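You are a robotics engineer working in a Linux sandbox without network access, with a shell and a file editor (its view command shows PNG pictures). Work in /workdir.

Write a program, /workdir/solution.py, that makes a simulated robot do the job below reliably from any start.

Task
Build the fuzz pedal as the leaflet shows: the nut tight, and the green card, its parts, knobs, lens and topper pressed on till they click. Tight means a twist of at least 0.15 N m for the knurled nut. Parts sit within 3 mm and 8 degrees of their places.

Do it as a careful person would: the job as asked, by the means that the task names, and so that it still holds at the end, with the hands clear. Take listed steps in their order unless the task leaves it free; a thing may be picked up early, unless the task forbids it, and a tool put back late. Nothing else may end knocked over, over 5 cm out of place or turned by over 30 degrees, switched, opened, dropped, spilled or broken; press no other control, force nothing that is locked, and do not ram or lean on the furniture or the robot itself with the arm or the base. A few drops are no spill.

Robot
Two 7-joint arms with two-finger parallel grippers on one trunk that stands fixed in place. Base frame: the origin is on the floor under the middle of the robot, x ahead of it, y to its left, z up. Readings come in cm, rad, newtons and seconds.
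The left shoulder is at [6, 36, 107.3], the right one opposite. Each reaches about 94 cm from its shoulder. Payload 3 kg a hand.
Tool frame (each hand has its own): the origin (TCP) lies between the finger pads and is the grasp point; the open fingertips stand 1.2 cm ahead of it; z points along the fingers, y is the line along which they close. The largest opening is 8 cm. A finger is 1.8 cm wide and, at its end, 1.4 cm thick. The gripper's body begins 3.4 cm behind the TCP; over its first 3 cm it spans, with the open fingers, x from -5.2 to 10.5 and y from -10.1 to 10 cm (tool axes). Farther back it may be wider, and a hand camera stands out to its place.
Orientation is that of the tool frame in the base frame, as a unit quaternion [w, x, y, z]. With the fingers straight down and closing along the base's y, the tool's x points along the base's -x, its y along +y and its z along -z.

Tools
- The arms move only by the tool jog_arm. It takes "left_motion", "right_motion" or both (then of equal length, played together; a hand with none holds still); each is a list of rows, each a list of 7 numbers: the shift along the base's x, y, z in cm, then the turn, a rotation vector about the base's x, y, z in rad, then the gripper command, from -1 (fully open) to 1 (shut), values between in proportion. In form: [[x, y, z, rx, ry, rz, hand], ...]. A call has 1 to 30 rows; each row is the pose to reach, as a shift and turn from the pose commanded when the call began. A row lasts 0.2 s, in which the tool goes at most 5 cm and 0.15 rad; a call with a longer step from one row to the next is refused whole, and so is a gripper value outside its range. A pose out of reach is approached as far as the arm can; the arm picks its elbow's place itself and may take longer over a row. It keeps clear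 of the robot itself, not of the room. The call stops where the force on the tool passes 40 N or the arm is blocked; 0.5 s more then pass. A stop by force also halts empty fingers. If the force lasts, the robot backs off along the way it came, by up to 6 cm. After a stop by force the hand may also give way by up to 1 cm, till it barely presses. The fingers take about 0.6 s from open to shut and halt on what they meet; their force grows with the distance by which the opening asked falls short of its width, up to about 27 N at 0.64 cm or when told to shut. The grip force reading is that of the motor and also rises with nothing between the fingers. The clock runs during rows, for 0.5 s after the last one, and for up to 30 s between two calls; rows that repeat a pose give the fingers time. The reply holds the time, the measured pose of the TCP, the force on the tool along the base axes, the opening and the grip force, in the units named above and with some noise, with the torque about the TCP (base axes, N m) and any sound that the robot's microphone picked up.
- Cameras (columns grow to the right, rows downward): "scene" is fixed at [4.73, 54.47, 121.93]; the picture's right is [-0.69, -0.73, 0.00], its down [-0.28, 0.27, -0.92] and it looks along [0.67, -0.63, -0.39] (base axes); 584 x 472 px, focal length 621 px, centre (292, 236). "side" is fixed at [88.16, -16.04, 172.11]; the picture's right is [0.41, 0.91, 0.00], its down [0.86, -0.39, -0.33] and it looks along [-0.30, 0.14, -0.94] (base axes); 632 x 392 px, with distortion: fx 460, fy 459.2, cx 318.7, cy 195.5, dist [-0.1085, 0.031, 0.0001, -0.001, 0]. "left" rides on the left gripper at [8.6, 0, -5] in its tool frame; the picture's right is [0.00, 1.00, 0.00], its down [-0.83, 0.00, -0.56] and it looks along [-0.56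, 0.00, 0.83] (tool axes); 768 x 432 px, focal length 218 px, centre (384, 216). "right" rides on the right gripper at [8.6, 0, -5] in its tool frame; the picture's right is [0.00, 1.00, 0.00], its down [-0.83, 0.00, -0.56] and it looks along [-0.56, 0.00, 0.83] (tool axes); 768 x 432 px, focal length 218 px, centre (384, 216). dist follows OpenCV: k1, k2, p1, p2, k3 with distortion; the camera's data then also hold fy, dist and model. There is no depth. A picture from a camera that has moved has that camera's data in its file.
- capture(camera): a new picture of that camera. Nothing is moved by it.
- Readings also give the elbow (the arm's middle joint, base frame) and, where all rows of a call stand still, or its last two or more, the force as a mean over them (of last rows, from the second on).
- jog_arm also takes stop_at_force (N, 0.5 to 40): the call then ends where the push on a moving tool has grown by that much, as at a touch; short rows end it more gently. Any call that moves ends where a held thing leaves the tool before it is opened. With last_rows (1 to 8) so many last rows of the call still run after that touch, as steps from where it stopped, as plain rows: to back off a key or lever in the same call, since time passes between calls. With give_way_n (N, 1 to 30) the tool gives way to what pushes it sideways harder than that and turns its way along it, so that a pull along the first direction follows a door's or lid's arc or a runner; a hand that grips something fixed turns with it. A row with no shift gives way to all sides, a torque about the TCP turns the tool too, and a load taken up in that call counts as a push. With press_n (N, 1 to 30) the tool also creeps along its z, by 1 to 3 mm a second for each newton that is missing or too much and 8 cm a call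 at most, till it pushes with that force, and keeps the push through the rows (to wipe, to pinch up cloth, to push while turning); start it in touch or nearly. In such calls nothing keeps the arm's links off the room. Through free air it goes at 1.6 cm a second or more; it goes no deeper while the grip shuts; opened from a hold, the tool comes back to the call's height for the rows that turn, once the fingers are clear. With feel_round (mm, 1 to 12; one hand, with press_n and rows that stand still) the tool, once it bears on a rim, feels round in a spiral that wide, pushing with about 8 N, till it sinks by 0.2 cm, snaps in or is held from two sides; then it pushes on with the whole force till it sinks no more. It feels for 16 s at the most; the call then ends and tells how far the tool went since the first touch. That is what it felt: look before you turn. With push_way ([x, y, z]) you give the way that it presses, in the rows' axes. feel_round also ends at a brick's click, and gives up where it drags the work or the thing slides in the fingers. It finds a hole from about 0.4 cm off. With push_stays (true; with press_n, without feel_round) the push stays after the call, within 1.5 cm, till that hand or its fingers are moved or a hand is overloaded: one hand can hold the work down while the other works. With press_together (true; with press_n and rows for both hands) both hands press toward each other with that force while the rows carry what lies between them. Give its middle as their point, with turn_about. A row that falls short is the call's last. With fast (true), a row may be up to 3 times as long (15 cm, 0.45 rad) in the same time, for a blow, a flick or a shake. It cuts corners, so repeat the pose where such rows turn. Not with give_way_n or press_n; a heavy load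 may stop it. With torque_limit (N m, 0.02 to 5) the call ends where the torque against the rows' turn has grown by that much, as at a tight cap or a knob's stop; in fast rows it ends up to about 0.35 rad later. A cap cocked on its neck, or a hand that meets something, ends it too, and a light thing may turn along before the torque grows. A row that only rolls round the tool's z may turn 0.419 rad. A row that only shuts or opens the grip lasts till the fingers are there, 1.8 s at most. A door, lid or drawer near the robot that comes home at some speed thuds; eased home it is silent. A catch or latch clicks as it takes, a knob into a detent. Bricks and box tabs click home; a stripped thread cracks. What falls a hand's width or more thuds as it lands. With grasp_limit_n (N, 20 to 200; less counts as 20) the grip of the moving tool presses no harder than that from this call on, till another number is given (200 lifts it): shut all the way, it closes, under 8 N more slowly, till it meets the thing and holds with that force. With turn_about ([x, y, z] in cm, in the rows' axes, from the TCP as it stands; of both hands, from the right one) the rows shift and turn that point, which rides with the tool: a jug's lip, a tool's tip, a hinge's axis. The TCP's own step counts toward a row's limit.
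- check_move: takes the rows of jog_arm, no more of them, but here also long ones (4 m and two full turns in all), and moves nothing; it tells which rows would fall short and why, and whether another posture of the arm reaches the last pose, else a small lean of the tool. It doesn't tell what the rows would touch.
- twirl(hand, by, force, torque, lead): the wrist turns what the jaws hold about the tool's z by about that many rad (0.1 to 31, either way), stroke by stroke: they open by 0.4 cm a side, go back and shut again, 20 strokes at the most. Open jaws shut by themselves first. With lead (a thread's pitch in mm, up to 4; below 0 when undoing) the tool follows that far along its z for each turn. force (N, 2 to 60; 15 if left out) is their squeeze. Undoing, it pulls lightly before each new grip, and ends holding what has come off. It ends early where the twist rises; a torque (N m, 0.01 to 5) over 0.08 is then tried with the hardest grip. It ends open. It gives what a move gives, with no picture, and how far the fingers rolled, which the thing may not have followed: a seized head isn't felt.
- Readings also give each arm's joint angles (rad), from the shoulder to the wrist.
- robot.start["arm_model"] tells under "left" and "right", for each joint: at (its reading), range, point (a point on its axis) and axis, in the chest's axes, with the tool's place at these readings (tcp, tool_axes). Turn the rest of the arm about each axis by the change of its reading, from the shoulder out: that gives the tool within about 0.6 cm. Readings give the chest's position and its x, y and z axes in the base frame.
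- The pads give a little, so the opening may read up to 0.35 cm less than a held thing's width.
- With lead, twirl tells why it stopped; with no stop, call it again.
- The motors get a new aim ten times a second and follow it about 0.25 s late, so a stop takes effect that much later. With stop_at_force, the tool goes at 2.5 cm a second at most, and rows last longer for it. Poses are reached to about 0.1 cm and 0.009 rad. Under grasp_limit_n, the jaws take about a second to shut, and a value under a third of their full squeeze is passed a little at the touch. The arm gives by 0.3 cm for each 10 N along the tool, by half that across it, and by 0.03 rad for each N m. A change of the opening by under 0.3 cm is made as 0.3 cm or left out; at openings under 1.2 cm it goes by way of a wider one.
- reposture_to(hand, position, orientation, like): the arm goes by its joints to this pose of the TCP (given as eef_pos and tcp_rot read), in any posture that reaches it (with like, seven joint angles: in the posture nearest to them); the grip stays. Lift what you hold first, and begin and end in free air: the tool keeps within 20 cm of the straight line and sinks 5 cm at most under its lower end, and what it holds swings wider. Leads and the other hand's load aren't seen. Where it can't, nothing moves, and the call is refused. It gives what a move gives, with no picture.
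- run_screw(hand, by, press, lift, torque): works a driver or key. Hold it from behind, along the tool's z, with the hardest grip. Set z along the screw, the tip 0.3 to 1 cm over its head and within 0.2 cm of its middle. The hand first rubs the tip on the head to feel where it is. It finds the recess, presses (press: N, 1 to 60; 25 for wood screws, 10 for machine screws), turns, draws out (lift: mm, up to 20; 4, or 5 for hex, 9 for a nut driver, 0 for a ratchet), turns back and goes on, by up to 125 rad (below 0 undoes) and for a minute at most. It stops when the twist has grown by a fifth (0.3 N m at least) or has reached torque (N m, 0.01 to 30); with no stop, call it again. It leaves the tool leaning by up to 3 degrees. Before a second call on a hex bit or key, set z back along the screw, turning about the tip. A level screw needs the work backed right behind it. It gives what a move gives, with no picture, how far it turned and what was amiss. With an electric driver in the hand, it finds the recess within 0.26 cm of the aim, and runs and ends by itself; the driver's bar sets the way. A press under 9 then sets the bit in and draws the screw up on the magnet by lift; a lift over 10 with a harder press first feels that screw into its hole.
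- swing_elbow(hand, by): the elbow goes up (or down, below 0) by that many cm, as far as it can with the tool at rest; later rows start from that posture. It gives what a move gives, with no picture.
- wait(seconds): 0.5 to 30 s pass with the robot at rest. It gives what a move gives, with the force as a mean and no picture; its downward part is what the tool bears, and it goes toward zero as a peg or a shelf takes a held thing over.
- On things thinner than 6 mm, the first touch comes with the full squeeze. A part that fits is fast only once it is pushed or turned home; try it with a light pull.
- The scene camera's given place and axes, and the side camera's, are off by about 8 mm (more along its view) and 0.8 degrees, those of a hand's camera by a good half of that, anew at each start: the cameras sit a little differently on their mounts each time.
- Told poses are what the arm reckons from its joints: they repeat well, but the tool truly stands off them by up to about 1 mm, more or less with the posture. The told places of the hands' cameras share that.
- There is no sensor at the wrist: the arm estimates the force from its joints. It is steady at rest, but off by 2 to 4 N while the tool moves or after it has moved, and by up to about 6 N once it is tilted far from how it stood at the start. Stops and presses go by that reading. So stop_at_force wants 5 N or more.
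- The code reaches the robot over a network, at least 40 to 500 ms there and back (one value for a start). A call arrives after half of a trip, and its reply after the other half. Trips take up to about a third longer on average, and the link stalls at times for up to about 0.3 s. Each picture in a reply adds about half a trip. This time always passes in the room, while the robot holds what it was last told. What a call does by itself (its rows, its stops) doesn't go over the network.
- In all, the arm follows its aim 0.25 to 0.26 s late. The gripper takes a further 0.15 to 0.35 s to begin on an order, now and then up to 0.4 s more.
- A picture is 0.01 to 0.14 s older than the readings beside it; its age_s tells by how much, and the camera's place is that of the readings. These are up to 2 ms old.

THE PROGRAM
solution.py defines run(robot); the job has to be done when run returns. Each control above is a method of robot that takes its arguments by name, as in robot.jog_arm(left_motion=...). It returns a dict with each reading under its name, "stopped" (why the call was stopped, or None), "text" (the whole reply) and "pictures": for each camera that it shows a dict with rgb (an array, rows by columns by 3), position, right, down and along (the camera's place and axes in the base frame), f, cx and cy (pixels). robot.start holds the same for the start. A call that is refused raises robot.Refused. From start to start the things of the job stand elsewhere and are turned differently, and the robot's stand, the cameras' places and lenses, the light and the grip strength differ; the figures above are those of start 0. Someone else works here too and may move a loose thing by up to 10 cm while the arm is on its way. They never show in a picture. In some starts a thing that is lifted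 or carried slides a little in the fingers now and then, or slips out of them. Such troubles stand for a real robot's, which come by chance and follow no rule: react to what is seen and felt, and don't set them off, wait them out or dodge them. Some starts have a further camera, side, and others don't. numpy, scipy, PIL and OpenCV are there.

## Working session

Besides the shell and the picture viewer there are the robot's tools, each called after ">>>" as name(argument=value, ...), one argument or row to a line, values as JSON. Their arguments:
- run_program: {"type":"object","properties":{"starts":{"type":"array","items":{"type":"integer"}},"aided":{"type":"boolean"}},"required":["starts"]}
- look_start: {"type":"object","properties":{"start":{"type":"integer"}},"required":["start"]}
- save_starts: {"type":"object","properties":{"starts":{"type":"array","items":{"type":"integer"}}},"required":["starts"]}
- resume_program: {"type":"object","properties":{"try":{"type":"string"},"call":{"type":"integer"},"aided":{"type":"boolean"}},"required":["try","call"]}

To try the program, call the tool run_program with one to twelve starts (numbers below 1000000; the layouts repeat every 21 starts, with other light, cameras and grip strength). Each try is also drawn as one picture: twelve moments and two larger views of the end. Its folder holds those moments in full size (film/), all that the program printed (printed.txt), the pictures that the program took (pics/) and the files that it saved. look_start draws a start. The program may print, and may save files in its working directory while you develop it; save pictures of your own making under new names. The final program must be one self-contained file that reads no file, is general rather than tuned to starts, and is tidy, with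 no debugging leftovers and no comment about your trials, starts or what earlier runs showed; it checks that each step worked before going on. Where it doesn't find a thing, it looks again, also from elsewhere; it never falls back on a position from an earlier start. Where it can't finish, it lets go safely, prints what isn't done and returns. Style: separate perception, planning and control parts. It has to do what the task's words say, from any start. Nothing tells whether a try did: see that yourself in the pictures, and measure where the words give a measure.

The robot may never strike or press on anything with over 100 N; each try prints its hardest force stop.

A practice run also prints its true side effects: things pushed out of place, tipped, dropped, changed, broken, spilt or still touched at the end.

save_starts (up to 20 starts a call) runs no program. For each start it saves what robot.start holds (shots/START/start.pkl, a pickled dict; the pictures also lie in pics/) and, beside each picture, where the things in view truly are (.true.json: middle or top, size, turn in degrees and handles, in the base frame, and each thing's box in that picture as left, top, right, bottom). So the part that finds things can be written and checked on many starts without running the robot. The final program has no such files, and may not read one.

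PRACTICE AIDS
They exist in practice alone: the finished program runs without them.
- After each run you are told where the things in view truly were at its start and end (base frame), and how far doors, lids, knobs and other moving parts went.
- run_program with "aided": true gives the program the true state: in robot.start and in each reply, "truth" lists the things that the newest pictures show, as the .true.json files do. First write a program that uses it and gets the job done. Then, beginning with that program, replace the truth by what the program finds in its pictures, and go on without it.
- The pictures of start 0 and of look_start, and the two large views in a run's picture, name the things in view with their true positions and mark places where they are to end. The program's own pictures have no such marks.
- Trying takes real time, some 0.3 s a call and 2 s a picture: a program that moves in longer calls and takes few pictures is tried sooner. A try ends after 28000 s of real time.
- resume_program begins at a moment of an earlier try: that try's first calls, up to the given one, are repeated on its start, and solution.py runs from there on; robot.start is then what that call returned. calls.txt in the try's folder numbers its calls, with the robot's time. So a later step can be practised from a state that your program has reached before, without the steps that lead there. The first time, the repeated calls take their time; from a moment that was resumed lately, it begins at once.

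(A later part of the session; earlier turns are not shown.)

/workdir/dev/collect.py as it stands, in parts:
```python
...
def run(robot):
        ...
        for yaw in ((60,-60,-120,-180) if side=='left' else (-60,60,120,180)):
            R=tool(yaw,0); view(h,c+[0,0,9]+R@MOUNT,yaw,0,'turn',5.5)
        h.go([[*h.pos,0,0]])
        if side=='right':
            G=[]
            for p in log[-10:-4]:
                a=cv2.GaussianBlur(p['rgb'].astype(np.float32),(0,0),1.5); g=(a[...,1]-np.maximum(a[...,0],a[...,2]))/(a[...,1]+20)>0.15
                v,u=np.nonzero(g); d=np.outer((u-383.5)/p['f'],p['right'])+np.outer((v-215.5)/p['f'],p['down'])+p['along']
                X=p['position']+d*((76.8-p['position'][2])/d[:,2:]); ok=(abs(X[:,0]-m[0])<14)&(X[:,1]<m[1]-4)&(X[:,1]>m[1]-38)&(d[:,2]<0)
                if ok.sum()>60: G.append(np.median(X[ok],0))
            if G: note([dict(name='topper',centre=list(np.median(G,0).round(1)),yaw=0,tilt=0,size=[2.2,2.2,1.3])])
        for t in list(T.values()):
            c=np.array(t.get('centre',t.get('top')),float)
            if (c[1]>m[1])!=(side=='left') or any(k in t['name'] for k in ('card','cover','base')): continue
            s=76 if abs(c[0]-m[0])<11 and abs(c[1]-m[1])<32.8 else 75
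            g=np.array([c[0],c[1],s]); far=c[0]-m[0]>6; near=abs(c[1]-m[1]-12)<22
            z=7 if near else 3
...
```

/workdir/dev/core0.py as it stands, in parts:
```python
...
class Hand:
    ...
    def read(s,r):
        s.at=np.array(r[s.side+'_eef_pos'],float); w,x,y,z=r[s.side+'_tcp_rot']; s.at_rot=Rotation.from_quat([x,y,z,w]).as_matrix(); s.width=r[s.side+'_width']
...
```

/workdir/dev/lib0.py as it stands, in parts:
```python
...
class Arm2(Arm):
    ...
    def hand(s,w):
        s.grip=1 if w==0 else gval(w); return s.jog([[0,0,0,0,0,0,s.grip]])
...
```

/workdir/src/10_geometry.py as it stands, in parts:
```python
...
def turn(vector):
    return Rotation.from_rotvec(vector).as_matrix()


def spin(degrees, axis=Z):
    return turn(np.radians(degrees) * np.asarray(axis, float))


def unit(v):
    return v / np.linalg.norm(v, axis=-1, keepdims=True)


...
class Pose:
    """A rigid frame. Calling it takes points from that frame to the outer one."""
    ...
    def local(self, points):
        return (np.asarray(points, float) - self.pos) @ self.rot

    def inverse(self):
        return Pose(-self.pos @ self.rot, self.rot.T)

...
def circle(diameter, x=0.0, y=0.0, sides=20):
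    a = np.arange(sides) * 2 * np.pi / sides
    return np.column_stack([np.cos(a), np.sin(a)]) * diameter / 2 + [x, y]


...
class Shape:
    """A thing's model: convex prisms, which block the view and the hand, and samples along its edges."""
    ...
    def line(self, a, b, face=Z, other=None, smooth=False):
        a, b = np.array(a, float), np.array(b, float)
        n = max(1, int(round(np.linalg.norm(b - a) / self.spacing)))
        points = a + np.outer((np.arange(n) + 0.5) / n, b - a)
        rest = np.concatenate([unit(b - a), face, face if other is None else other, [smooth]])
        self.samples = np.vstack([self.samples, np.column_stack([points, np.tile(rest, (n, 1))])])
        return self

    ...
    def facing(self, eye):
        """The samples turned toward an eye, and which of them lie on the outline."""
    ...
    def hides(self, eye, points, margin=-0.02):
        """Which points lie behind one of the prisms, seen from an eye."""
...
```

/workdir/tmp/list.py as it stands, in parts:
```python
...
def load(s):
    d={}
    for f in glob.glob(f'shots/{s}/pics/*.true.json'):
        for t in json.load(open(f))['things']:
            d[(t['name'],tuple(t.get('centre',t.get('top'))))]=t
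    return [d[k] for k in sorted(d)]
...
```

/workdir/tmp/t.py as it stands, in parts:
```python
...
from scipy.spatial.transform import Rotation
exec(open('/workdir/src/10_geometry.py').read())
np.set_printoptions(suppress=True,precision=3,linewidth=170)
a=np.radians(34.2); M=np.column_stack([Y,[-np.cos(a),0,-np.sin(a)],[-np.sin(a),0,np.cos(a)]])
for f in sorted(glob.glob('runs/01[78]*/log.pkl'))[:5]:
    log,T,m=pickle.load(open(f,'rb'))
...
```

```bash
cd /workdir; cat > dev/fing.py <<'E'
import sys,glob,pickle,numpy as np,cv2
from scipy.spatial.transform import Rotation
from scipy.optimize import least_squares
from scipy.sparse import lil_matrix
exec(open('/workdir/src/10_geometry.py').read())
np.set_printoptions(suppress=True,precision=3,linewidth=170)
F=218.1; a=np.radians(34.2); M=np.column_stack([Y,[-np.cos(a),0,-np.sin(a)],[-np.sin(a),0,np.cos(a)]]); C0=np.array([8.62,0,-5.05])
def cam(o): return Pose(C0+o[:3],turn(o[3:])@M)
def proj(c,P): q=c.local(P); return q[:,:2]/q[:,2:]*F+[383.5,215.5]
# hand-picked corners (opening 8, opening 0) of the left finger in run 006
pk=dict(A=((437,115),(717,115)),B=((471,117),(755,117)),C=((545,120),(812,119)),D=((374,219),(702,219)),E=((420,219),(751,219)),F=((363,222),(690,222)),G=((175,370),(570,367)),H=((72,512),(538,508)),I=((465,284),(762,283)),J=((345,418),(705,405)))
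o0=np.r_[M@[0.04,-0.14,-0.10],M@np.radians([0.16,0.77,-0.59])]; c=cam(o0); P={}
for k,(u8,u0) in pk.items():
    u8,u0=[(np.array(u)+0.5)/3-0.5+[110,250] for u in (u8,u0)]
    P[k]=least_squares(lambda p:np.r_[proj(c,p[None]-4*Y)[0]-u8,proj(c,p[None])[0]-u0],[1,-1,0.]).x; print(k,P[k])
def onray(u,v,axis,val):
    d=c.rot@[(u-383.5)/F,(v-215.5)/F,1]; return c.pos+d*(val-c.pos[axis])/d[axis]
print('body',onray(384,419,2,-3.7))
SEG=[('tip',P['B']+[0,.1,0],P['B']+[0,.7,0]),('AD',P['A'],P['D']),('BE',P['B'],P['E']),('FG',P['F'],P['G']),('GH',P['G'],P['H']),('EI',P['E'],P['I']),('IJ',P['I'],P['I']+0.7*(P['J']-P['I']))]
b=onray(384,419,2,-3.7); SEG.append(('body',np.array([b[0],-.01,b[2]]),np.array([b[0],-7,b[2]])))
S0=np.array([[a+(b-a)*.12,a+(b-a)*.88] for _,a,b in SEG])
runs=[]
for f in sorted(glob.glob('runs/01[78]*/log.pkl')):
    log,T,m=pickle.load(open(f,'rb'))
    for side in ('left','right'):
        V=[(p['width'],cv2.GaussianBlur(p['rgb'].astype(np.float32)[260:],(0,0),0.7)) for p in log if p['side']==side and p['tag'] in('over','survey','turn')]
        runs.append((f[5:-8],side,V))
NS=10
def samples(S,w):
    t=(np.arange(NS)+.5)/NS; P=S[:,0,None]+(S[:,1]-S[:,0])[:,None]*t[:,None]; Tn=np.repeat(unit(S[:,1]-S[:,0])[:,None],NS,1)
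    P=P.copy(); P[:-1,:,1]-=w/2; P=P.reshape(-1,3); Tn=Tn.reshape(-1,3)
    return np.vstack([P,P*[1,-1,1]]),np.vstack([Tn,Tn*[1,-1,1]])
def normals(c,P,Tn):
    uv=proj(c,P); t=unit(proj(c,P+0.01*Tn)-uv); return uv,t[:,::-1]*[1,-1]
def measure(c,S,V,R):
    out=[]; s=np.arange(-R,R+.01,.5)
    for w in sorted(set(round(v[0]*2)/2 for v in V)):
        G=[v for v in V if round(v[0]*2)/2==w]
        for ww,img in G:
            uv,n=normals(c,*samples(S,ww)); q=(uv[:,None]+n[:,None]*s[:,None]-[0,260]).astype(np.float32)
            pr=cv2.remap(img,q[...,0],q[...,1],cv2.INTER_LINEAR,borderMode=cv2.BORDER_REPLICATE); g=np.linalg.norm(pr[:,2:]-pr[:,:-2],axis=2)
            k=(g*np.exp(-.5*(s[1:-1]/R)**2))[:,1:-1].argmax(1)+1; i=np.arange(len(k)); l,mm,r=g[i,k-1],g[i,k],g[i,k+1]
            d=s[1:-1][k]+.5*np.clip(.5*(l-r)/np.minimum(l-2*mm+r,-1e-3),-1,1); wt=mm**2/(mm**2+15**2)*(mm>=np.maximum(l,r))
            out.append((ww,uv+n*d[:,None],n,wt))
    return out
def resid(o,S,ms):
    c=cam(o); r=[]
    for w,m,n,wt in ms:
        uv,nn=normals(c,*samples(S,w)); r.append(((uv-m)*nn).sum(1)*wt)
    return np.concatenate(r)
SIG=np.array([.3]*3+[np.radians(.4)]*3)
O=[]
for name,side,V in runs:
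    best=None
    for dx in (-.4,0,.4):
      for dz in (-.4,0,.4):
        for dy in (-.3,.3):
            o=np.array([dx,dy,dz,0,0,0]); VV=V[1:7:2]
            for R in (9,5):
                ms=measure(cam(o),S0,VV,R); s=least_squares(lambda x:np.r_[resid(x,S0,ms),x/SIG*2],o,loss='cauchy',f_scale=R/4,max_nfev=6); o=s.x
            q=(abs(resid(o,S0,ms))<1.0)*np.concatenate([m[3] for m in ms]); q=q.mean()
            if best is None or q>best[0]: best=(q,o)
    O.append(best[1]); print(name,side,round(best[0],2),best[1][:3],np.degrees(best[1][3:]),flush=True)
O=np.array(O); S=S0.copy()
for it in range(5):
    MS=[measure(cam(o),S,V,3) for o,(_,_,V) in zip(O,runs)]
    for inner in range(3):
        nS=S.size; N=nS+O.size; Hs=np.zeros((N,N)); g=np.zeros(N); rs=[]
        for k,ms in enumerate(MS):
            r=resid(O[k],S,ms); x=np.r_[S.ravel(),O[k]]; J=np.zeros((len(r),len(x)))
            for j in range(len(x)):
                y=x.copy(); y[j]+=1e-4; J[:,j]=(resid(y[nS:],y[:nS].reshape(S.shape),ms)-r)/1e-4
            w=1/(1+(r/.4)**2)/(.5**2*20); idx=np.r_[np.arange(nS),nS+6*k+np.arange(6)]
            Hs[np.ix_(idx,idx)]+=J.T@(J*w[:,None]); g[idx]+=J.T@(w*r); rs.append(r)
        pw=np.r_[np.full(nS,1/.25**2),np.tile(1/SIG**2,len(O))]; x=np.r_[(S-S0).ravel(),O.ravel()]
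        d=-np.linalg.solve(Hs+np.diag(pw),g+pw*x); S+=d[:nS].reshape(S.shape); O+=d[nS:].reshape(O.shape)
        if inner==0: break
    r=np.concatenate(rs); print(it,np.median(abs(r[r!=0])),O.mean(0)[:3],np.degrees(O.mean(0)[3:]),O.std(0)[:3],np.degrees(O.std(0)[3:]),flush=True)
rr=r.reshape(-1,len(S),NS)
for i,(n,_,_) in enumerate(SEG): print(n,S[i].round(3).tolist(),np.median(abs(rr[:,i])).round(3),np.median(rr[:,i],0).round(2))
pickle.dump((S,{(n,s):o for (n,s,_),o in zip(runs,O)}),open('tmp/fing.pkl','wb'))
E
time python3 dev/fing.py
```

```text
A [ 0.892 -1.305  1.   ]
B [ 0.993 -0.746  0.892]
C [0.492 0.064 1.236]
D [ 0.978 -1.281 -0.593]
E [ 1.066 -0.671 -0.641]
F [ 0.919 -1.433 -0.599]
G [ 0.989 -2.4   -2.184]
H [ 1.142 -2.299 -3.302]
I [-0.531 -0.594 -0.629]
J [-0.114 -1.109 -2.193]
body [ 2.9    0.152 -3.7  ]
017_start10 left 0.55 [ 0.046  0.176 -0.294] [ 0.293 -0.55   0.182]
017_start10 right 0.53 [-0.304  0.335  0.126] [ 0.125  0.448 -0.356]
017_start8 left 0.61 [-0.059 -0.374  0.039] [-0.151  0.756 -0.367]
017_start8 right 0.48 [ 0.012 -0.027  0.343] [-0.985  0.402 -1.047]
018_start42 left 0.38 [-0.645 -0.191 -0.301] [1.938 4.871 0.028]
018_start42 right 0.49 [-0.194  0.279  0.257] [-1.499  0.44  -0.63 ]
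018_start43 left 0.52 [ 0.726 -0.283 -0.442] [-0.087 -0.261 -0.129]
018_start43 right 0.39 [0.493 0.583 0.158] [-0.149 -2.707  0.574]
018_start44 left 0.55 [-0.219 -0.249  0.497] [-0.505  0.392 -0.613]
018_start44 right 0.49 [-0.197 -0.026  0.077] [-0.511  1.221 -0.88 ]
018_start47 left 0.55 [-0.222  0.048  0.368] [-0.168  0.342 -1.195]
018_start47 right 0.4 [-0.328 -0.424  0.48 ] [ 0.047  1.233 -0.075]
018_start48 left 0.58 [-0.228 -0.326  0.071] [0.003 0.444 0.019]
018_start48 right 0.49 [ 0.015 -0.16  -0.133] [-0.089  0.279 -0.487]
018_start51 left 0.56 [ 0.009  0.212 -0.014] [ 0.002  0.126 -0.066]
018_start51 right 0.57 [-0.345 -0.344 -0.063] [ 0.081 -0.232 -0.077]
018_start54 left 0.34 [-0.116 -0.368  0.477] [ 0.367 -0.399  0.331]
018_start54 right 0.38 [ 0.502  0.378 -0.487] [-0.564 -0.618 -0.091]
018_start55 left 0.29 [-0.258 -0.502  0.368] [-2.743  3.218 -0.037]
018_start55 right 0.44 [-0.77  -0.357 -0.018] [-0.55   2.005 -0.089]
018_start56 left 0.44 [ 0.489  0.143 -0.381] [ 0.499  0.298 -0.084]
018_start56 right 0.52 [ 0.028  0.093 -0.308] [ 0.042 -0.896 -0.09 ]
018_start57 left 0.62 [-0.068  0.055 -0.024] [-0.082  0.2   -0.042]
018_start57 right 0.36 [-0.508  0.194  0.313] [-0.398  1.619 -0.489]
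018_start58 left 0.53 [-0.372  0.039  0.367] [-0.703  0.481 -0.397]
018_start58 right 0.45 [-0.397  0.293  0.372] [ 0.974 -0.184  1.358]
018_start59 left 0.52 [ 0.204  0.211 -0.267] [-0.669 -0.353 -1.138]
018_start59 right 0.27 [-0.536 -0.202  1.05 ] [ 0.24  -3.126  0.061]
0 0.3923448281230644 [0.028 0.    0.007] [-0.098  0.005 -0.098] [0.353 0.281 0.33 ] [0.657 0.962 0.338]
1 0.3025688566321782 [ 0.085  0.01  -0.009] [-0.069  0.007 -0.063] [0.351 0.299 0.343] [0.594 0.748 0.341]
2 0.22121561139692056 [ 0.122  0.012 -0.025] [-0.064  0.005 -0.062] [0.344 0.311 0.358] [0.538 0.523 0.358]
3 0.1746265031794315 [ 0.142  0.013 -0.036] [-0.058  0.003 -0.06 ] [0.338 0.314 0.368] [0.469 0.35  0.35 ]
4 0.15130786944650004 [ 0.149  0.013 -0.039] [-0.05   0.003 -0.063] [0.335 0.312 0.374] [0.435 0.264 0.328]
tip [[0.843, -0.587, 1.0], [0.809, -0.134, 1.018]] 0.111 [-0.   -0.   -0.   -0.   -0.01 -0.01 -0.01  0.    0.    0.  ]
AD [[0.972, -1.411, 0.81], [0.978, -1.419, -0.401]] 0.168 [0. 0. 0. 0. 0. 0. 0. 0. 0. 0.]
BE [[0.948, -0.923, 0.702], [0.979, -0.915, -0.465]] 0.138 [0.   0.   0.   0.   0.01 0.   0.   0.01 0.01 0.  ]
FG [[0.975, -1.626, -0.74], [1.073, -2.337, -1.955]] 0.108 [ 0.   -0.    0.   -0.   -0.01  0.   -0.   -0.   -0.    0.  ]
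GH [[1.092, -2.532, -2.319], [1.097, -2.525, -3.17]] 0.098 [ 0.  0.  0.  0.  0.  0. -0. -0.  0.  0.]
EI [[0.874, -0.782, -0.642], [-0.339, -0.785, -0.634]] 0.124 [0. 0. 0. 0. 0. 0. 0. 0. 0. 0.]
IJ [[-0.841, -0.815, -0.674], [-0.837, -1.218, -1.441]] 0.122 [0.01 0.02 0.02 0.01 0.01 0.01 0.03 0.02 0.02 0.  ]
body [[1.993, -0.849, -3.59], [1.996, -6.161, -3.588]] 0.042 [0. 0. 0. 0. 0. 0. 0. 0. 0. 0.]
real	0m17.891s
user	0m23.177s
sys	0m0.428s
```

```bash
cd /workdir; cat > src/00_head.py <<'E'
"""Builds the fuzz pedal as its leaflet shows.

The file has five parts: geometry, the models of the hand and the kit, perception, planning and control.
The job itself, step by step, stands at the end.
"""
from functools import cached_property, lru_cache
from itertools import product

import cv2
import numpy as np
from scipy.spatial.transform import Rotation

E
cat > src/20_hand.py <<'E'
# ---------------------------------------------------------------------------
# Model of the hand (tool frame)
# ---------------------------------------------------------------------------

SHOULDERS = {"left": np.array([6.0, 36.0, 107.3]), "right": np.array([6.0, -36.0, 107.3])}
CAMERA_MOUNT = Pose([8.62, 0.0, -5.05], spin(-34.2, Y) @ spin(90))
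FINGERTIP = 1.22

# Cuts through a finger and through the rest of the hand: z, x from and to, y from and to.
FINGER_CUTS = [(FINGERTIP, -0.88, 0.88, 0.0, 1.35), (-0.55, -0.9, 0.9, 0.0, 1.5),
               (-2.1, -1.03, 1.03, 0.0, 2.6), (-3.5, -1.05, 1.05, 0.0, 2.6)]
BODY_CUTS = [[(-3.45, -1.6, 1.6, -9.7, 9.7), (-3.9, -2.3, 2.3, -10.1, 10.1), (-10.0, -3.2, 3.2, -10.4, 10.4)],
             [(-4.6, -5.3, 0.0, -1.8, 1.8), (-10.0, -5.3, 0.0, -1.8, 1.8)],
             [(-4.8, 7.0, 9.5, -1.4, 1.4), (-7.0, 4.0, 11.3, -1.4, 1.4), (-10.0, 2.0, 9.5, -1.4, 1.4)],
             [(-10.0, -5.5, 5.5, -5.5, 5.5), (-28.0, -6.5, 6.5, -6.5, 6.5)]]

# Straight edges of a shut finger, and of the gripper's body, that the hand's own camera sees.
FINGER_EDGES = np.array([[[0.843, -0.587, 1.0], [0.809, -0.134, 1.018]], [[0.972, -1.411, 0.81], [0.978, -1.419, -0.401]],
                         [[0.948, -0.923, 0.702], [0.979, -0.915, -0.465]], [[0.975, -1.626, -0.74], [1.073, -2.337, -1.955]],
                         [[1.092, -2.532, -2.319], [1.097, -2.525, -3.17]], [[0.874, -0.782, -0.642], [-0.339, -0.785, -0.634]],
                         [[-0.841, -0.815, -0.674], [-0.837, -1.218, -1.441]]]) + [-0.07, 0, 0.1]
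BODY_EDGE = np.array([[1.995, -6.0, -3.589], [1.995, 6.0, -3.589]]) + [-0.07, 0, 0.1]


def cut_corners(cut):
    z, x0, x1, y0, y1 = cut
    return np.array([[x0, y0, z], [x1, y0, z], [x1, y1, z], [x0, y1, z]])


def both_fingers(points, opening):
    moved = points + Y * opening / 2
    return moved, moved * [1, -1, 1]


def skin(cuts, spacing):
    """Points spread over the sides and the tip of a body given by its cuts."""
    def spread(a, b):
        return np.linspace(a, b, 2 + int(np.abs(b - a).max() / spacing))

    rings = [cut_corners(c) for c in cuts]
    points = [spread(a, b) for a, b in zip(spread(rings[0][0], rings[0][1]), spread(rings[0][3], rings[0][2]))]
    for first, second in zip(rings, rings[1:]):
        for ring in np.linspace(first, second, 2 + int(abs(second[0, 2] - first[0, 2]) / (2 * spacing)))[1:]:
            points += [spread(ring[i - 1], ring[i])[1:] for i in range(4)]
    return np.vstack(points)


FINGER_SKIN = skin(FINGER_CUTS, 0.22)
BODY_SKIN = np.vstack([skin(cuts, 0.7 if cuts[0][0] > -10 else 2.0) for cuts in BODY_CUTS])


@lru_cache(maxsize=32)
def hand_edges(opening):
    shape = Shape(0.12)
    for edge in FINGER_EDGES * [1, -1, 1]:
        for a, b in both_fingers(edge, opening):
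            shape.line(a, b, X)
    shape.spacing = 0.5
    return shape.line(*BODY_EDGE, X)
E
cat > src/40_view.py <<'E'
# ---------------------------------------------------------------------------
# Perception: pictures, and models fitted to them
# ---------------------------------------------------------------------------

def blur(image, sigma):
    return cv2.GaussianBlur(image, (0, 0), sigma)


def pick_pixels(image, uv):
    """The image at pixel positions of shape (rows, columns, 2); zero outside."""
    uv = uv.astype(np.float32)
    return cv2.remap(image, uv[..., 0], uv[..., 1], cv2.INTER_LINEAR)


class Camera:
    """What has been learned about a hand camera: where it sits on the hand, and its colour balance."""

    def __init__(self):
        self.mount = CAMERA_MOUNT
        self.gain = np.full(3, 1 / 190, np.float32)


class View:
    """A picture from a hand camera, with the hand's pose and opening."""

    def __init__(self, picture, camera, opening):
        u, _, vt = np.linalg.svd(np.column_stack([picture["right"], picture["down"], picture["along"]]))
        self.hand = Pose(picture["position"], u @ vt) @ CAMERA_MOUNT.inverse()
        self.raw, self.camera, self.opening = picture["rgb"], camera, opening
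        self.focal, self.centre = picture["f"], np.array([picture["cx"], picture["cy"]]) - 0.5
        self.eye = self.hand @ camera.mount

    def renewed(self, hand=None):
        """The same picture under the camera's present calibration, optionally with the hand put elsewhere."""
        view = object.__new__(View)
        for name in ("raw", "camera", "opening", "focal", "centre"):
            setattr(view, name, getattr(self, name))
        view.hand = hand or self.hand
        view.eye = view.hand @ self.camera.mount
        return view

    def project(self, points):
        q = self.eye.local(points)
        return q[..., :2] / np.maximum(q[..., 2:], 0.05) * self.focal + self.centre

    def on_level(self, uv, z):
        """Where the rays through these pixels meet a level plane."""
        uv = np.asarray(uv, float)
        rays = np.concatenate([(uv - self.centre) / self.focal, np.ones(uv.shape[:-1] + (1,))], -1) @ self.eye.rot.T
        return self.eye.pos + rays * (z - self.eye.pos[2]) / np.minimum(rays[..., 2:], -1e-3)

    def scale(self, point):
        """Pixels per cm at a point."""
        return self.focal / max(self.eye.local(point)[2], 1.0)

    @cached_property
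    def image(self):
        return blur(self.raw.astype(np.float32) * self.camera.gain, 0.7)

    @cached_property
    def clear(self):
        """One where the hand itself does not fill the picture."""
        mask = np.zeros(self.raw.shape[:2], np.uint8)
        mask[3:-3, 3:-3] = 1
        rings = [cut_corners(cut) for cut in FINGER_CUTS]
        for first, second in zip(rings, rings[1:]):
            for corners in both_fingers(np.vstack([first, second]), self.opening):
                cv2.fillConvexPoly(mask, cv2.convexHull(self.project(self.hand(corners)).round().astype(np.int32)), 0)
        mask[int(self.project(self.hand(BODY_EDGE))[:, 1].min()) - 2:] = 0
        return cv2.erode(mask, np.ones((3, 3), np.uint8)).astype(np.float32)

    def sees(self, points):
        return pick_pixels(self.clear, self.project(points).reshape(1, -1, 2))[0] > 0.99

    @cached_property
    def edges(self):
        """Per pixel, the edge's direction as a double angle; its length is near one on the crest of a clear edge."""
        level = np.sqrt(self.image + 0.02)
        gx, gy = cv2.Sobel(level, -1, 1, 0, scale=0.125), cv2.Sobel(level, -1, 0, 1, scale=0.125)
        xx, yy, xy = (gx * gx).sum(2), (gy * gy).sum(2), (gx * gy).sum(2)
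        norm = 1.6 * blur(xx + yy, 1.8) + 0.018 ** 2
        return np.dstack([(xx - yy) / norm, 2 * xy / norm])

    def edge_normals(self, points, tangents):
        uv = self.project(points)
        along = unit(self.project(points + 0.01 * tangents) - uv + 1e-9)
        return uv, along[..., ::-1] * [1, -1]

    def nearest_edges(self, uv, normals, reach):
        """For each pixel position, the offset along its normal to the clearest edge near by, and a trust in it."""
        steps = np.arange(-reach - 1, reach + 1.01, 0.5)
        profile = pick_pixels(self.image, uv[:, None] + normals[:, None] * steps[:, None])
        slope = np.linalg.norm(profile[:, 2:] - profile[:, :-2], axis=2)
        left, middle, right = slope[:, :-2], slope[:, 1:-1], slope[:, 2:]
        noise = 0.025 + 0.045 * np.sqrt(profile.mean((1, 2)))[:, None]
        trust = (middle >= np.maximum(left, right)) * middle ** 2 / (middle ** 2 + noise ** 2)
        best = (trust * middle ** 0.3 * np.exp(-0.5 * (steps[2:-2] / (0.8 * reach)) ** 2)).argmax(1)
        at = np.arange(len(uv)), best
        bend = np.minimum(left[at] - 2 * middle[at] + right[at], -1e-6)
        return steps[2:-2][best] + np.clip(0.25 * (left[at] - right[at]) / bend, -0.5, 0.5), trust[at]


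def visible_samples(shape, pose, view, blockers=(), masked=True):
    """Points and tangents of the edges that a view should show, and which of them lie on the outline."""
    eye = pose.local(view.eye.pos)
    samples, outline = shape.facing(eye)
    keep = np.ones(len(samples), bool)
    if len(shape.planes) > 1:
        keep &= ~shape.hides(eye, samples[:, :3])
    points = pose(samples[:, :3])
    for other, where in blockers:
        keep &= ~other.hides(where.local(view.eye.pos), where.local(points), 0.05)
    if masked and len(points):
        keep &= view.sees(points)
    return points[keep], samples[keep, 3:6] @ pose.rot.T, outline[keep]


def fit(shape, pose, views, play, reaches=(4, 3, 2, 2), axes=np.eye(3), blockers=(), masked=True):
    """Draws a model onto the edges in some views. Returns its pose and the share of its edges that were met.

    play holds how far the pose may be off: three shifts (cm) along the axes and three turns (degrees) about them.
    shape may be a function of the view.
    """
    play = np.concatenate([play[:3], np.radians(play[3:])]) + 1e-6
    moved, met = np.zeros(6), 0.0
    for reach in reaches:
        rows, offsets, trusts = [], [], []
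        for view in views:
            model = shape(view) if callable(shape) else shape
            points, tangents, _ = visible_samples(model, pose, view, blockers, masked)
            if len(points) == 0:
                continue
            uv, normals = view.edge_normals(points, tangents)
            offset, trust = view.nearest_edges(uv, normals, reach)
            q = view.eye.local(points)
            pull = np.column_stack([normals, -(normals * q[:, :2]).sum(1) / q[:, 2]]) * view.focal / q[:, 2:]
            pull = pull @ view.eye.rot.T
            rows.append(np.hstack([pull @ axes, np.cross(points - pose.pos, pull) @ axes]))
            offsets.append(offset)
            trusts.append(trust)
        if not rows:
            return pose, 0.0
        rows, offsets, trusts = np.vstack(rows), np.concatenate(offsets), np.concatenate(trusts)
        step, width = np.zeros(6), 0.3 * reach
        for _ in range(5):
            weights = 0.3 * trusts / (1 + ((offsets - rows @ step) / width) ** 2) ** 1.5 / width ** 2
            step = np.linalg.solve(rows.T @ (rows * weights[:, None]) + np.diag(play ** -2),
                                   rows.T @ (weights * offsets) - moved / play ** 2)
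        moved += step
        pose = Pose(pose.pos + axes @ step[:3], turn(axes @ step[3:]) @ pose.rot)
        met = float(np.mean(trusts * np.exp(-0.5 * ((offsets - rows @ step) / 0.8) ** 2)))
    return pose, met


def edge_scores(shape, pose, shifts, view, blockers=(), masked=True, field=None):
    """How well the view's edges follow the model when it is moved by each of the shifts; and on how many samples."""
    points, tangents, _ = visible_samples(shape, pose, view, blockers, masked)
    if len(points) == 0:
        return np.zeros(len(shifts)), 0
    _, n = view.edge_normals(points, tangents)
    found = pick_pixels(view.edges if field is None else field, view.project(points + shifts[:, None]))
    return (found[..., 0] * (n[:, 0] ** 2 - n[:, 1] ** 2) + found[..., 1] * 2 * n[:, 0] * n[:, 1]).mean(1), len(points)


def grid(radius, step, axes=(X, Y)):
    ticks = np.arange(-round(radius / step), round(radius / step) + 1) * step
    shifts = np.array(list(product(ticks, repeat=len(axes)))) @ np.array(axes)
    return shifts[np.linalg.norm(shifts, axis=1) <= radius + step / 2]


def calibrate_mount(camera, views):
    """Finds where the camera truly sits, from the fingers in its pictures. Returns the share of their edges met."""
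    camera.mount = CAMERA_MOUNT
    views = [view.renewed(Pose()) for view in views]

    def fingers(view):
        return hand_edges(round(view.opening, 2))

    shifts = grid(1.1, 0.12, (X, Y, Z))
    score = sum(edge_scores(fingers(v), Pose(), shifts, v, masked=False, field=blur(v.edges, 2.0))[0]
                for v in views[::max(1, len(views) // 4)])
    starts = []
    for shift in shifts[np.argsort(-score)[:150]]:
        if len(starts) < 4 and all(np.linalg.norm(shift - other) > 0.25 for other in starts):
            starts.append(shift)
    pose, met = max((fit(fingers, Pose(shift), views, (1, 1, 1, 0.6, 0.6, 0.6), (6, 5, 4, 3, 2, 2), masked=False)
                     for shift in starts), key=lambda result: result[1])
    camera.mount = pose.inverse() @ CAMERA_MOUNT
    return met
E
cat > dev/src.py <<'E'
import glob,pickle,sys,time
for _f in sorted(glob.glob('/workdir/src/*.py')): exec(compile(open(_f).read(),_f,'exec'))
np.set_printoptions(suppress=True,precision=3,linewidth=170)
RUNS=sorted(glob.glob('/workdir/runs/01[78]*/log.pkl'))
def draw(view,items,centre,half=60,k=4,gamma=0.8):
    u,v=view.project(np.array(centre,float)); u,v=int(u)-half,int(v)-half
    a=cv2.copyMakeBorder(view.raw,400,400,400,400,cv2.BORDER_CONSTANT); u=int(np.clip(u,-400,768+400-2*half)); v=int(np.clip(v,-400,432+400-2*half))
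    a=a[v+400:v+400+2*half,u+400:u+400+2*half,::-1]
    a=cv2.resize((255*(a/255.)**gamma).astype(np.uint8),None,fx=k,fy=k,interpolation=cv2.INTER_CUBIC)
    for shape,pose,*col in items:
        p,_,_=visible_samples(shape,pose,view)
        for q in (view.project(p)-[u,v]+.5)*k-.5: cv2.circle(a,tuple((q*16).astype(int).tolist()),18,col[0] if col else (255,0,255),-1,cv2.LINE_AA,4)
    return a[::-1,::-1].copy()
def sheet(ims,cols,out='/workdir/tmp/a.png'):
    ims=list(ims)
    while len(ims)%cols: ims.append(ims[0]*0)
    cv2.imwrite(out,np.vstack([np.hstack(ims[i:i+cols]) for i in range(0,len(ims),cols)]))
def label(a,t,y=14): cv2.putText(a,t,(3,y),0,0.45,(0,0,0),3); cv2.putText(a,t,(3,y),0,0.45,(0,255,255),1); return a
E
cat > tmp/t.py <<'E'
exec(open('/workdir/dev/src.py').read())
S,O=pickle.load(open('tmp/fing.pkl','rb')); out={}
for f in RUNS:
    log,T,m=pickle.load(open(f,'rb'))
    for side in ('left','right'):
        c=Camera(); V=[View(p,c,p['width']) for p in log if p['side']==side and p['tag'] in('over','survey')]
        t=time.time(); q=calibrate_mount(c,V); d=np.r_[c.mount.pos-CAMERA_MOUNT.pos,Rotation.from_matrix(c.mount.rot@CAMERA_MOUNT.rot.T).as_rotvec()]
        o=O[(f[14:-8],side)]; print(f[14:-8],side,round(q,2),d[:3]-o[:3],np.degrees(d[3:]-o[3:]),round(time.time()-t,1)); out[f,side]=(c.mount.pos,c.mount.rot)
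pickle.dump(out,open('tmp/mounts.pkl','wb'))
E
python3 tmp/t.py
```

```text
017_start10 left 0.91 [-0.065  0.017  0.101] [ 0.024 -0.023  0.079] 0.4
017_start10 right 0.87 [-0.075 -0.002  0.098] [-0.018  0.026 -0.014] 0.4
017_start8 left 0.85 [-0.07  -0.024  0.1  ] [-0.051  0.    -0.115] 0.4
017_start8 right 0.7 [-0.075  0.004  0.118] [-0.007 -0.079  0.006] 0.4
018_start42 left 0.72 [-0.425  0.331  0.688] [-1.784  0.074  1.165] 0.4
018_start42 right 0.76 [-0.077  0.006  0.099] [-0.012  0.037  0.033] 0.4
018_start43 left 0.91 [-0.055 -0.005  0.112] [-0.029 -0.104 -0.02 ] 0.4
018_start43 right 0.85 [-0.494 -0.009  0.11 ] [-0.194  0.731 -1.018] 0.4
018_start44 left 0.74 [-0.067 -0.001  0.104] [-0.042 -0.012 -0.001] 0.4
018_start44 right 0.82 [-0.081 -0.033  0.088] [-0.073  0.123 -0.153] 0.4
018_start47 left 0.75 [-0.068 -0.007  0.102] [-0.044 -0.009 -0.022] 0.4
018_start47 right 0.68 [-0.08  -0.019  0.101] [-0.054  0.019 -0.093] 0.4
018_start48 left 0.84 [-0.067  0.003  0.108] [-0.009 -0.064  0.013] 0.4
018_start48 right 0.8 [-0.074 -0.009  0.102] [-0.012 -0.015 -0.049] 0.4
018_start51 left 0.8 [-0.058  0.017  0.12 ] [ 0.013 -0.184  0.091] 0.4
018_start51 right 0.83 [-0.071  0.012  0.103] [ 0.012 -0.013  0.054] 0.4
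018_start54 left 0.7 [-0.482  0.17   0.328] [-0.241  0.277 -0.357] 0.4
018_start54 right 0.81 [-0.046 -0.017  0.132] [-0.042 -0.267 -0.086] 0.4
018_start55 left 0.67 [-0.346 -0.114  0.603] [ 0.914 -0.372 -0.321] 0.4
018_start55 right 0.85 [-0.075  0.01   0.097] [0.005 0.046 0.047] 0.4
018_start56 left 0.74 [-0.043  0.006  0.13 ] [-0.003 -0.281  0.028] 0.4
018_start56 right 0.85 [-0.058  0.005  0.106] [-0.001 -0.08   0.02 ] 0.4
018_start57 left 0.88 [-0.069 -0.007  0.098] [-0.023  0.015 -0.032] 0.4
018_start57 right 0.72 [-0.442 -0.136  0.377] [0.354 0.016 0.426] 0.4
018_start58 left 0.73 [-0.165  0.018 -0.132] [ 0.306  1.364 -0.052] 0.4
018_start58 right 0.84 [-0.049 -0.029  0.173] [-0.179 -0.415 -0.095] 0.4
018_start59 left 0.85 [-0.061 -0.01   0.111] [-0.052 -0.093 -0.038] 0.4
018_start59 right 0.65 [-0.527 -0.153  0.34 ] [0.283 0.499 0.399] 0.4
```

```bash
cd /workdir; python3 - <<'E'
s=open('dev/fing.py').read()
i=s.index("O=[]\nfor name"); j=s.index("O=np.array(O)")
s=s[:i]+"""MT=pickle.load(open('tmp/mounts.pkl','rb')); O=[]
for name,side,V in runs:
    p,r=MT['/workdir/runs/'+name+'/log.pkl',side]; O.append(np.r_[p-C0,Rotation.from_matrix(r@M.T).as_rotvec()])
S0=pickle.load(open('tmp/fing.pkl','rb'))[0]+[-.07,0,.1]
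"""+s[j:].replace('tmp/fing.pkl','tmp/fing2.pkl').replace("range(5)","range(6)").replace(",np.median(rr[:,i],0).round(2)","")
open('dev/fing2.py','w').write(s)
E
python3 dev/fing2.py | tail -14
cat > tmp/t.py <<'E'
exec(open('/workdir/dev/src.py').read())
MT=pickle.load(open('tmp/mounts.pkl','rb'))
def load(f):
    log,T,m=pickle.load(open(f,'rb')); C={}
    for s in ('left','right'): C[s]=Camera(); C[s].mount=Pose(*MT[f,s])
    V=[View(p,C[p['side']],p['width']) for p in log]
    for v,p in zip(V,log): v.tag,v.side=p['tag'],p['side']
    return V,T,m
V,T,m=load('/workdir/runs/018_start43/log.pkl')
ims=[]
for v in [v for v in V if v.side=='right' and v.tag=='turn'][:4]:
    ims.append(draw(v,[],m+[0,0,1],130,3,0.6))
sheet(ims,2)
E
python3 tmp/t.py
```

```text
0 0.15100790981849277 [0.027 0.015 0.023] [-0.074  0.007 -0.059] [0.405 0.308 0.463] [0.284 0.252 0.276]
1 0.1420844938811591 [0.032 0.016 0.02 ] [-0.069  0.007 -0.056] [0.403 0.308 0.466] [0.283 0.224 0.268]
2 0.13967715433515046 [0.034 0.016 0.019] [-0.066  0.007 -0.054] [0.402 0.309 0.467] [0.282 0.222 0.267]
3 0.13826012138065186 [0.034 0.016 0.019] [-0.066  0.007 -0.053] [0.402 0.309 0.467] [0.282 0.222 0.267]
4 0.13779724305225613 [0.034 0.017 0.019] [-0.065  0.007 -0.052] [0.402 0.309 0.467] [0.282 0.223 0.268]
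5 0.13805821537651505 [0.034 0.016 0.019] [-0.065  0.007 -0.053] [0.402 0.309 0.467] [0.281 0.225 0.268]
tip [[0.687, -0.596, 1.077], [0.631, -0.147, 1.112]] 0.115
AD [[0.917, -1.415, 0.91], [0.932, -1.426, -0.301]] 0.158
BE [[0.902, -0.927, 0.802], [0.923, -0.928, -0.365]] 0.113
FG [[0.937, -1.573, -0.669], [1.029, -2.288, -1.882]] 0.114
GH [[1.061, -2.524, -2.219], [1.062, -2.53, -3.07]] 0.133
EI [[0.804, -0.789, -0.645], [-0.409, -0.79, -0.642]] 0.12
IJ [[-0.879, -0.774, -0.596], [-0.904, -1.184, -1.36]] 0.154
body [[1.573, -0.849, -3.508], [1.564, -6.161, -3.501]] 0.032
```

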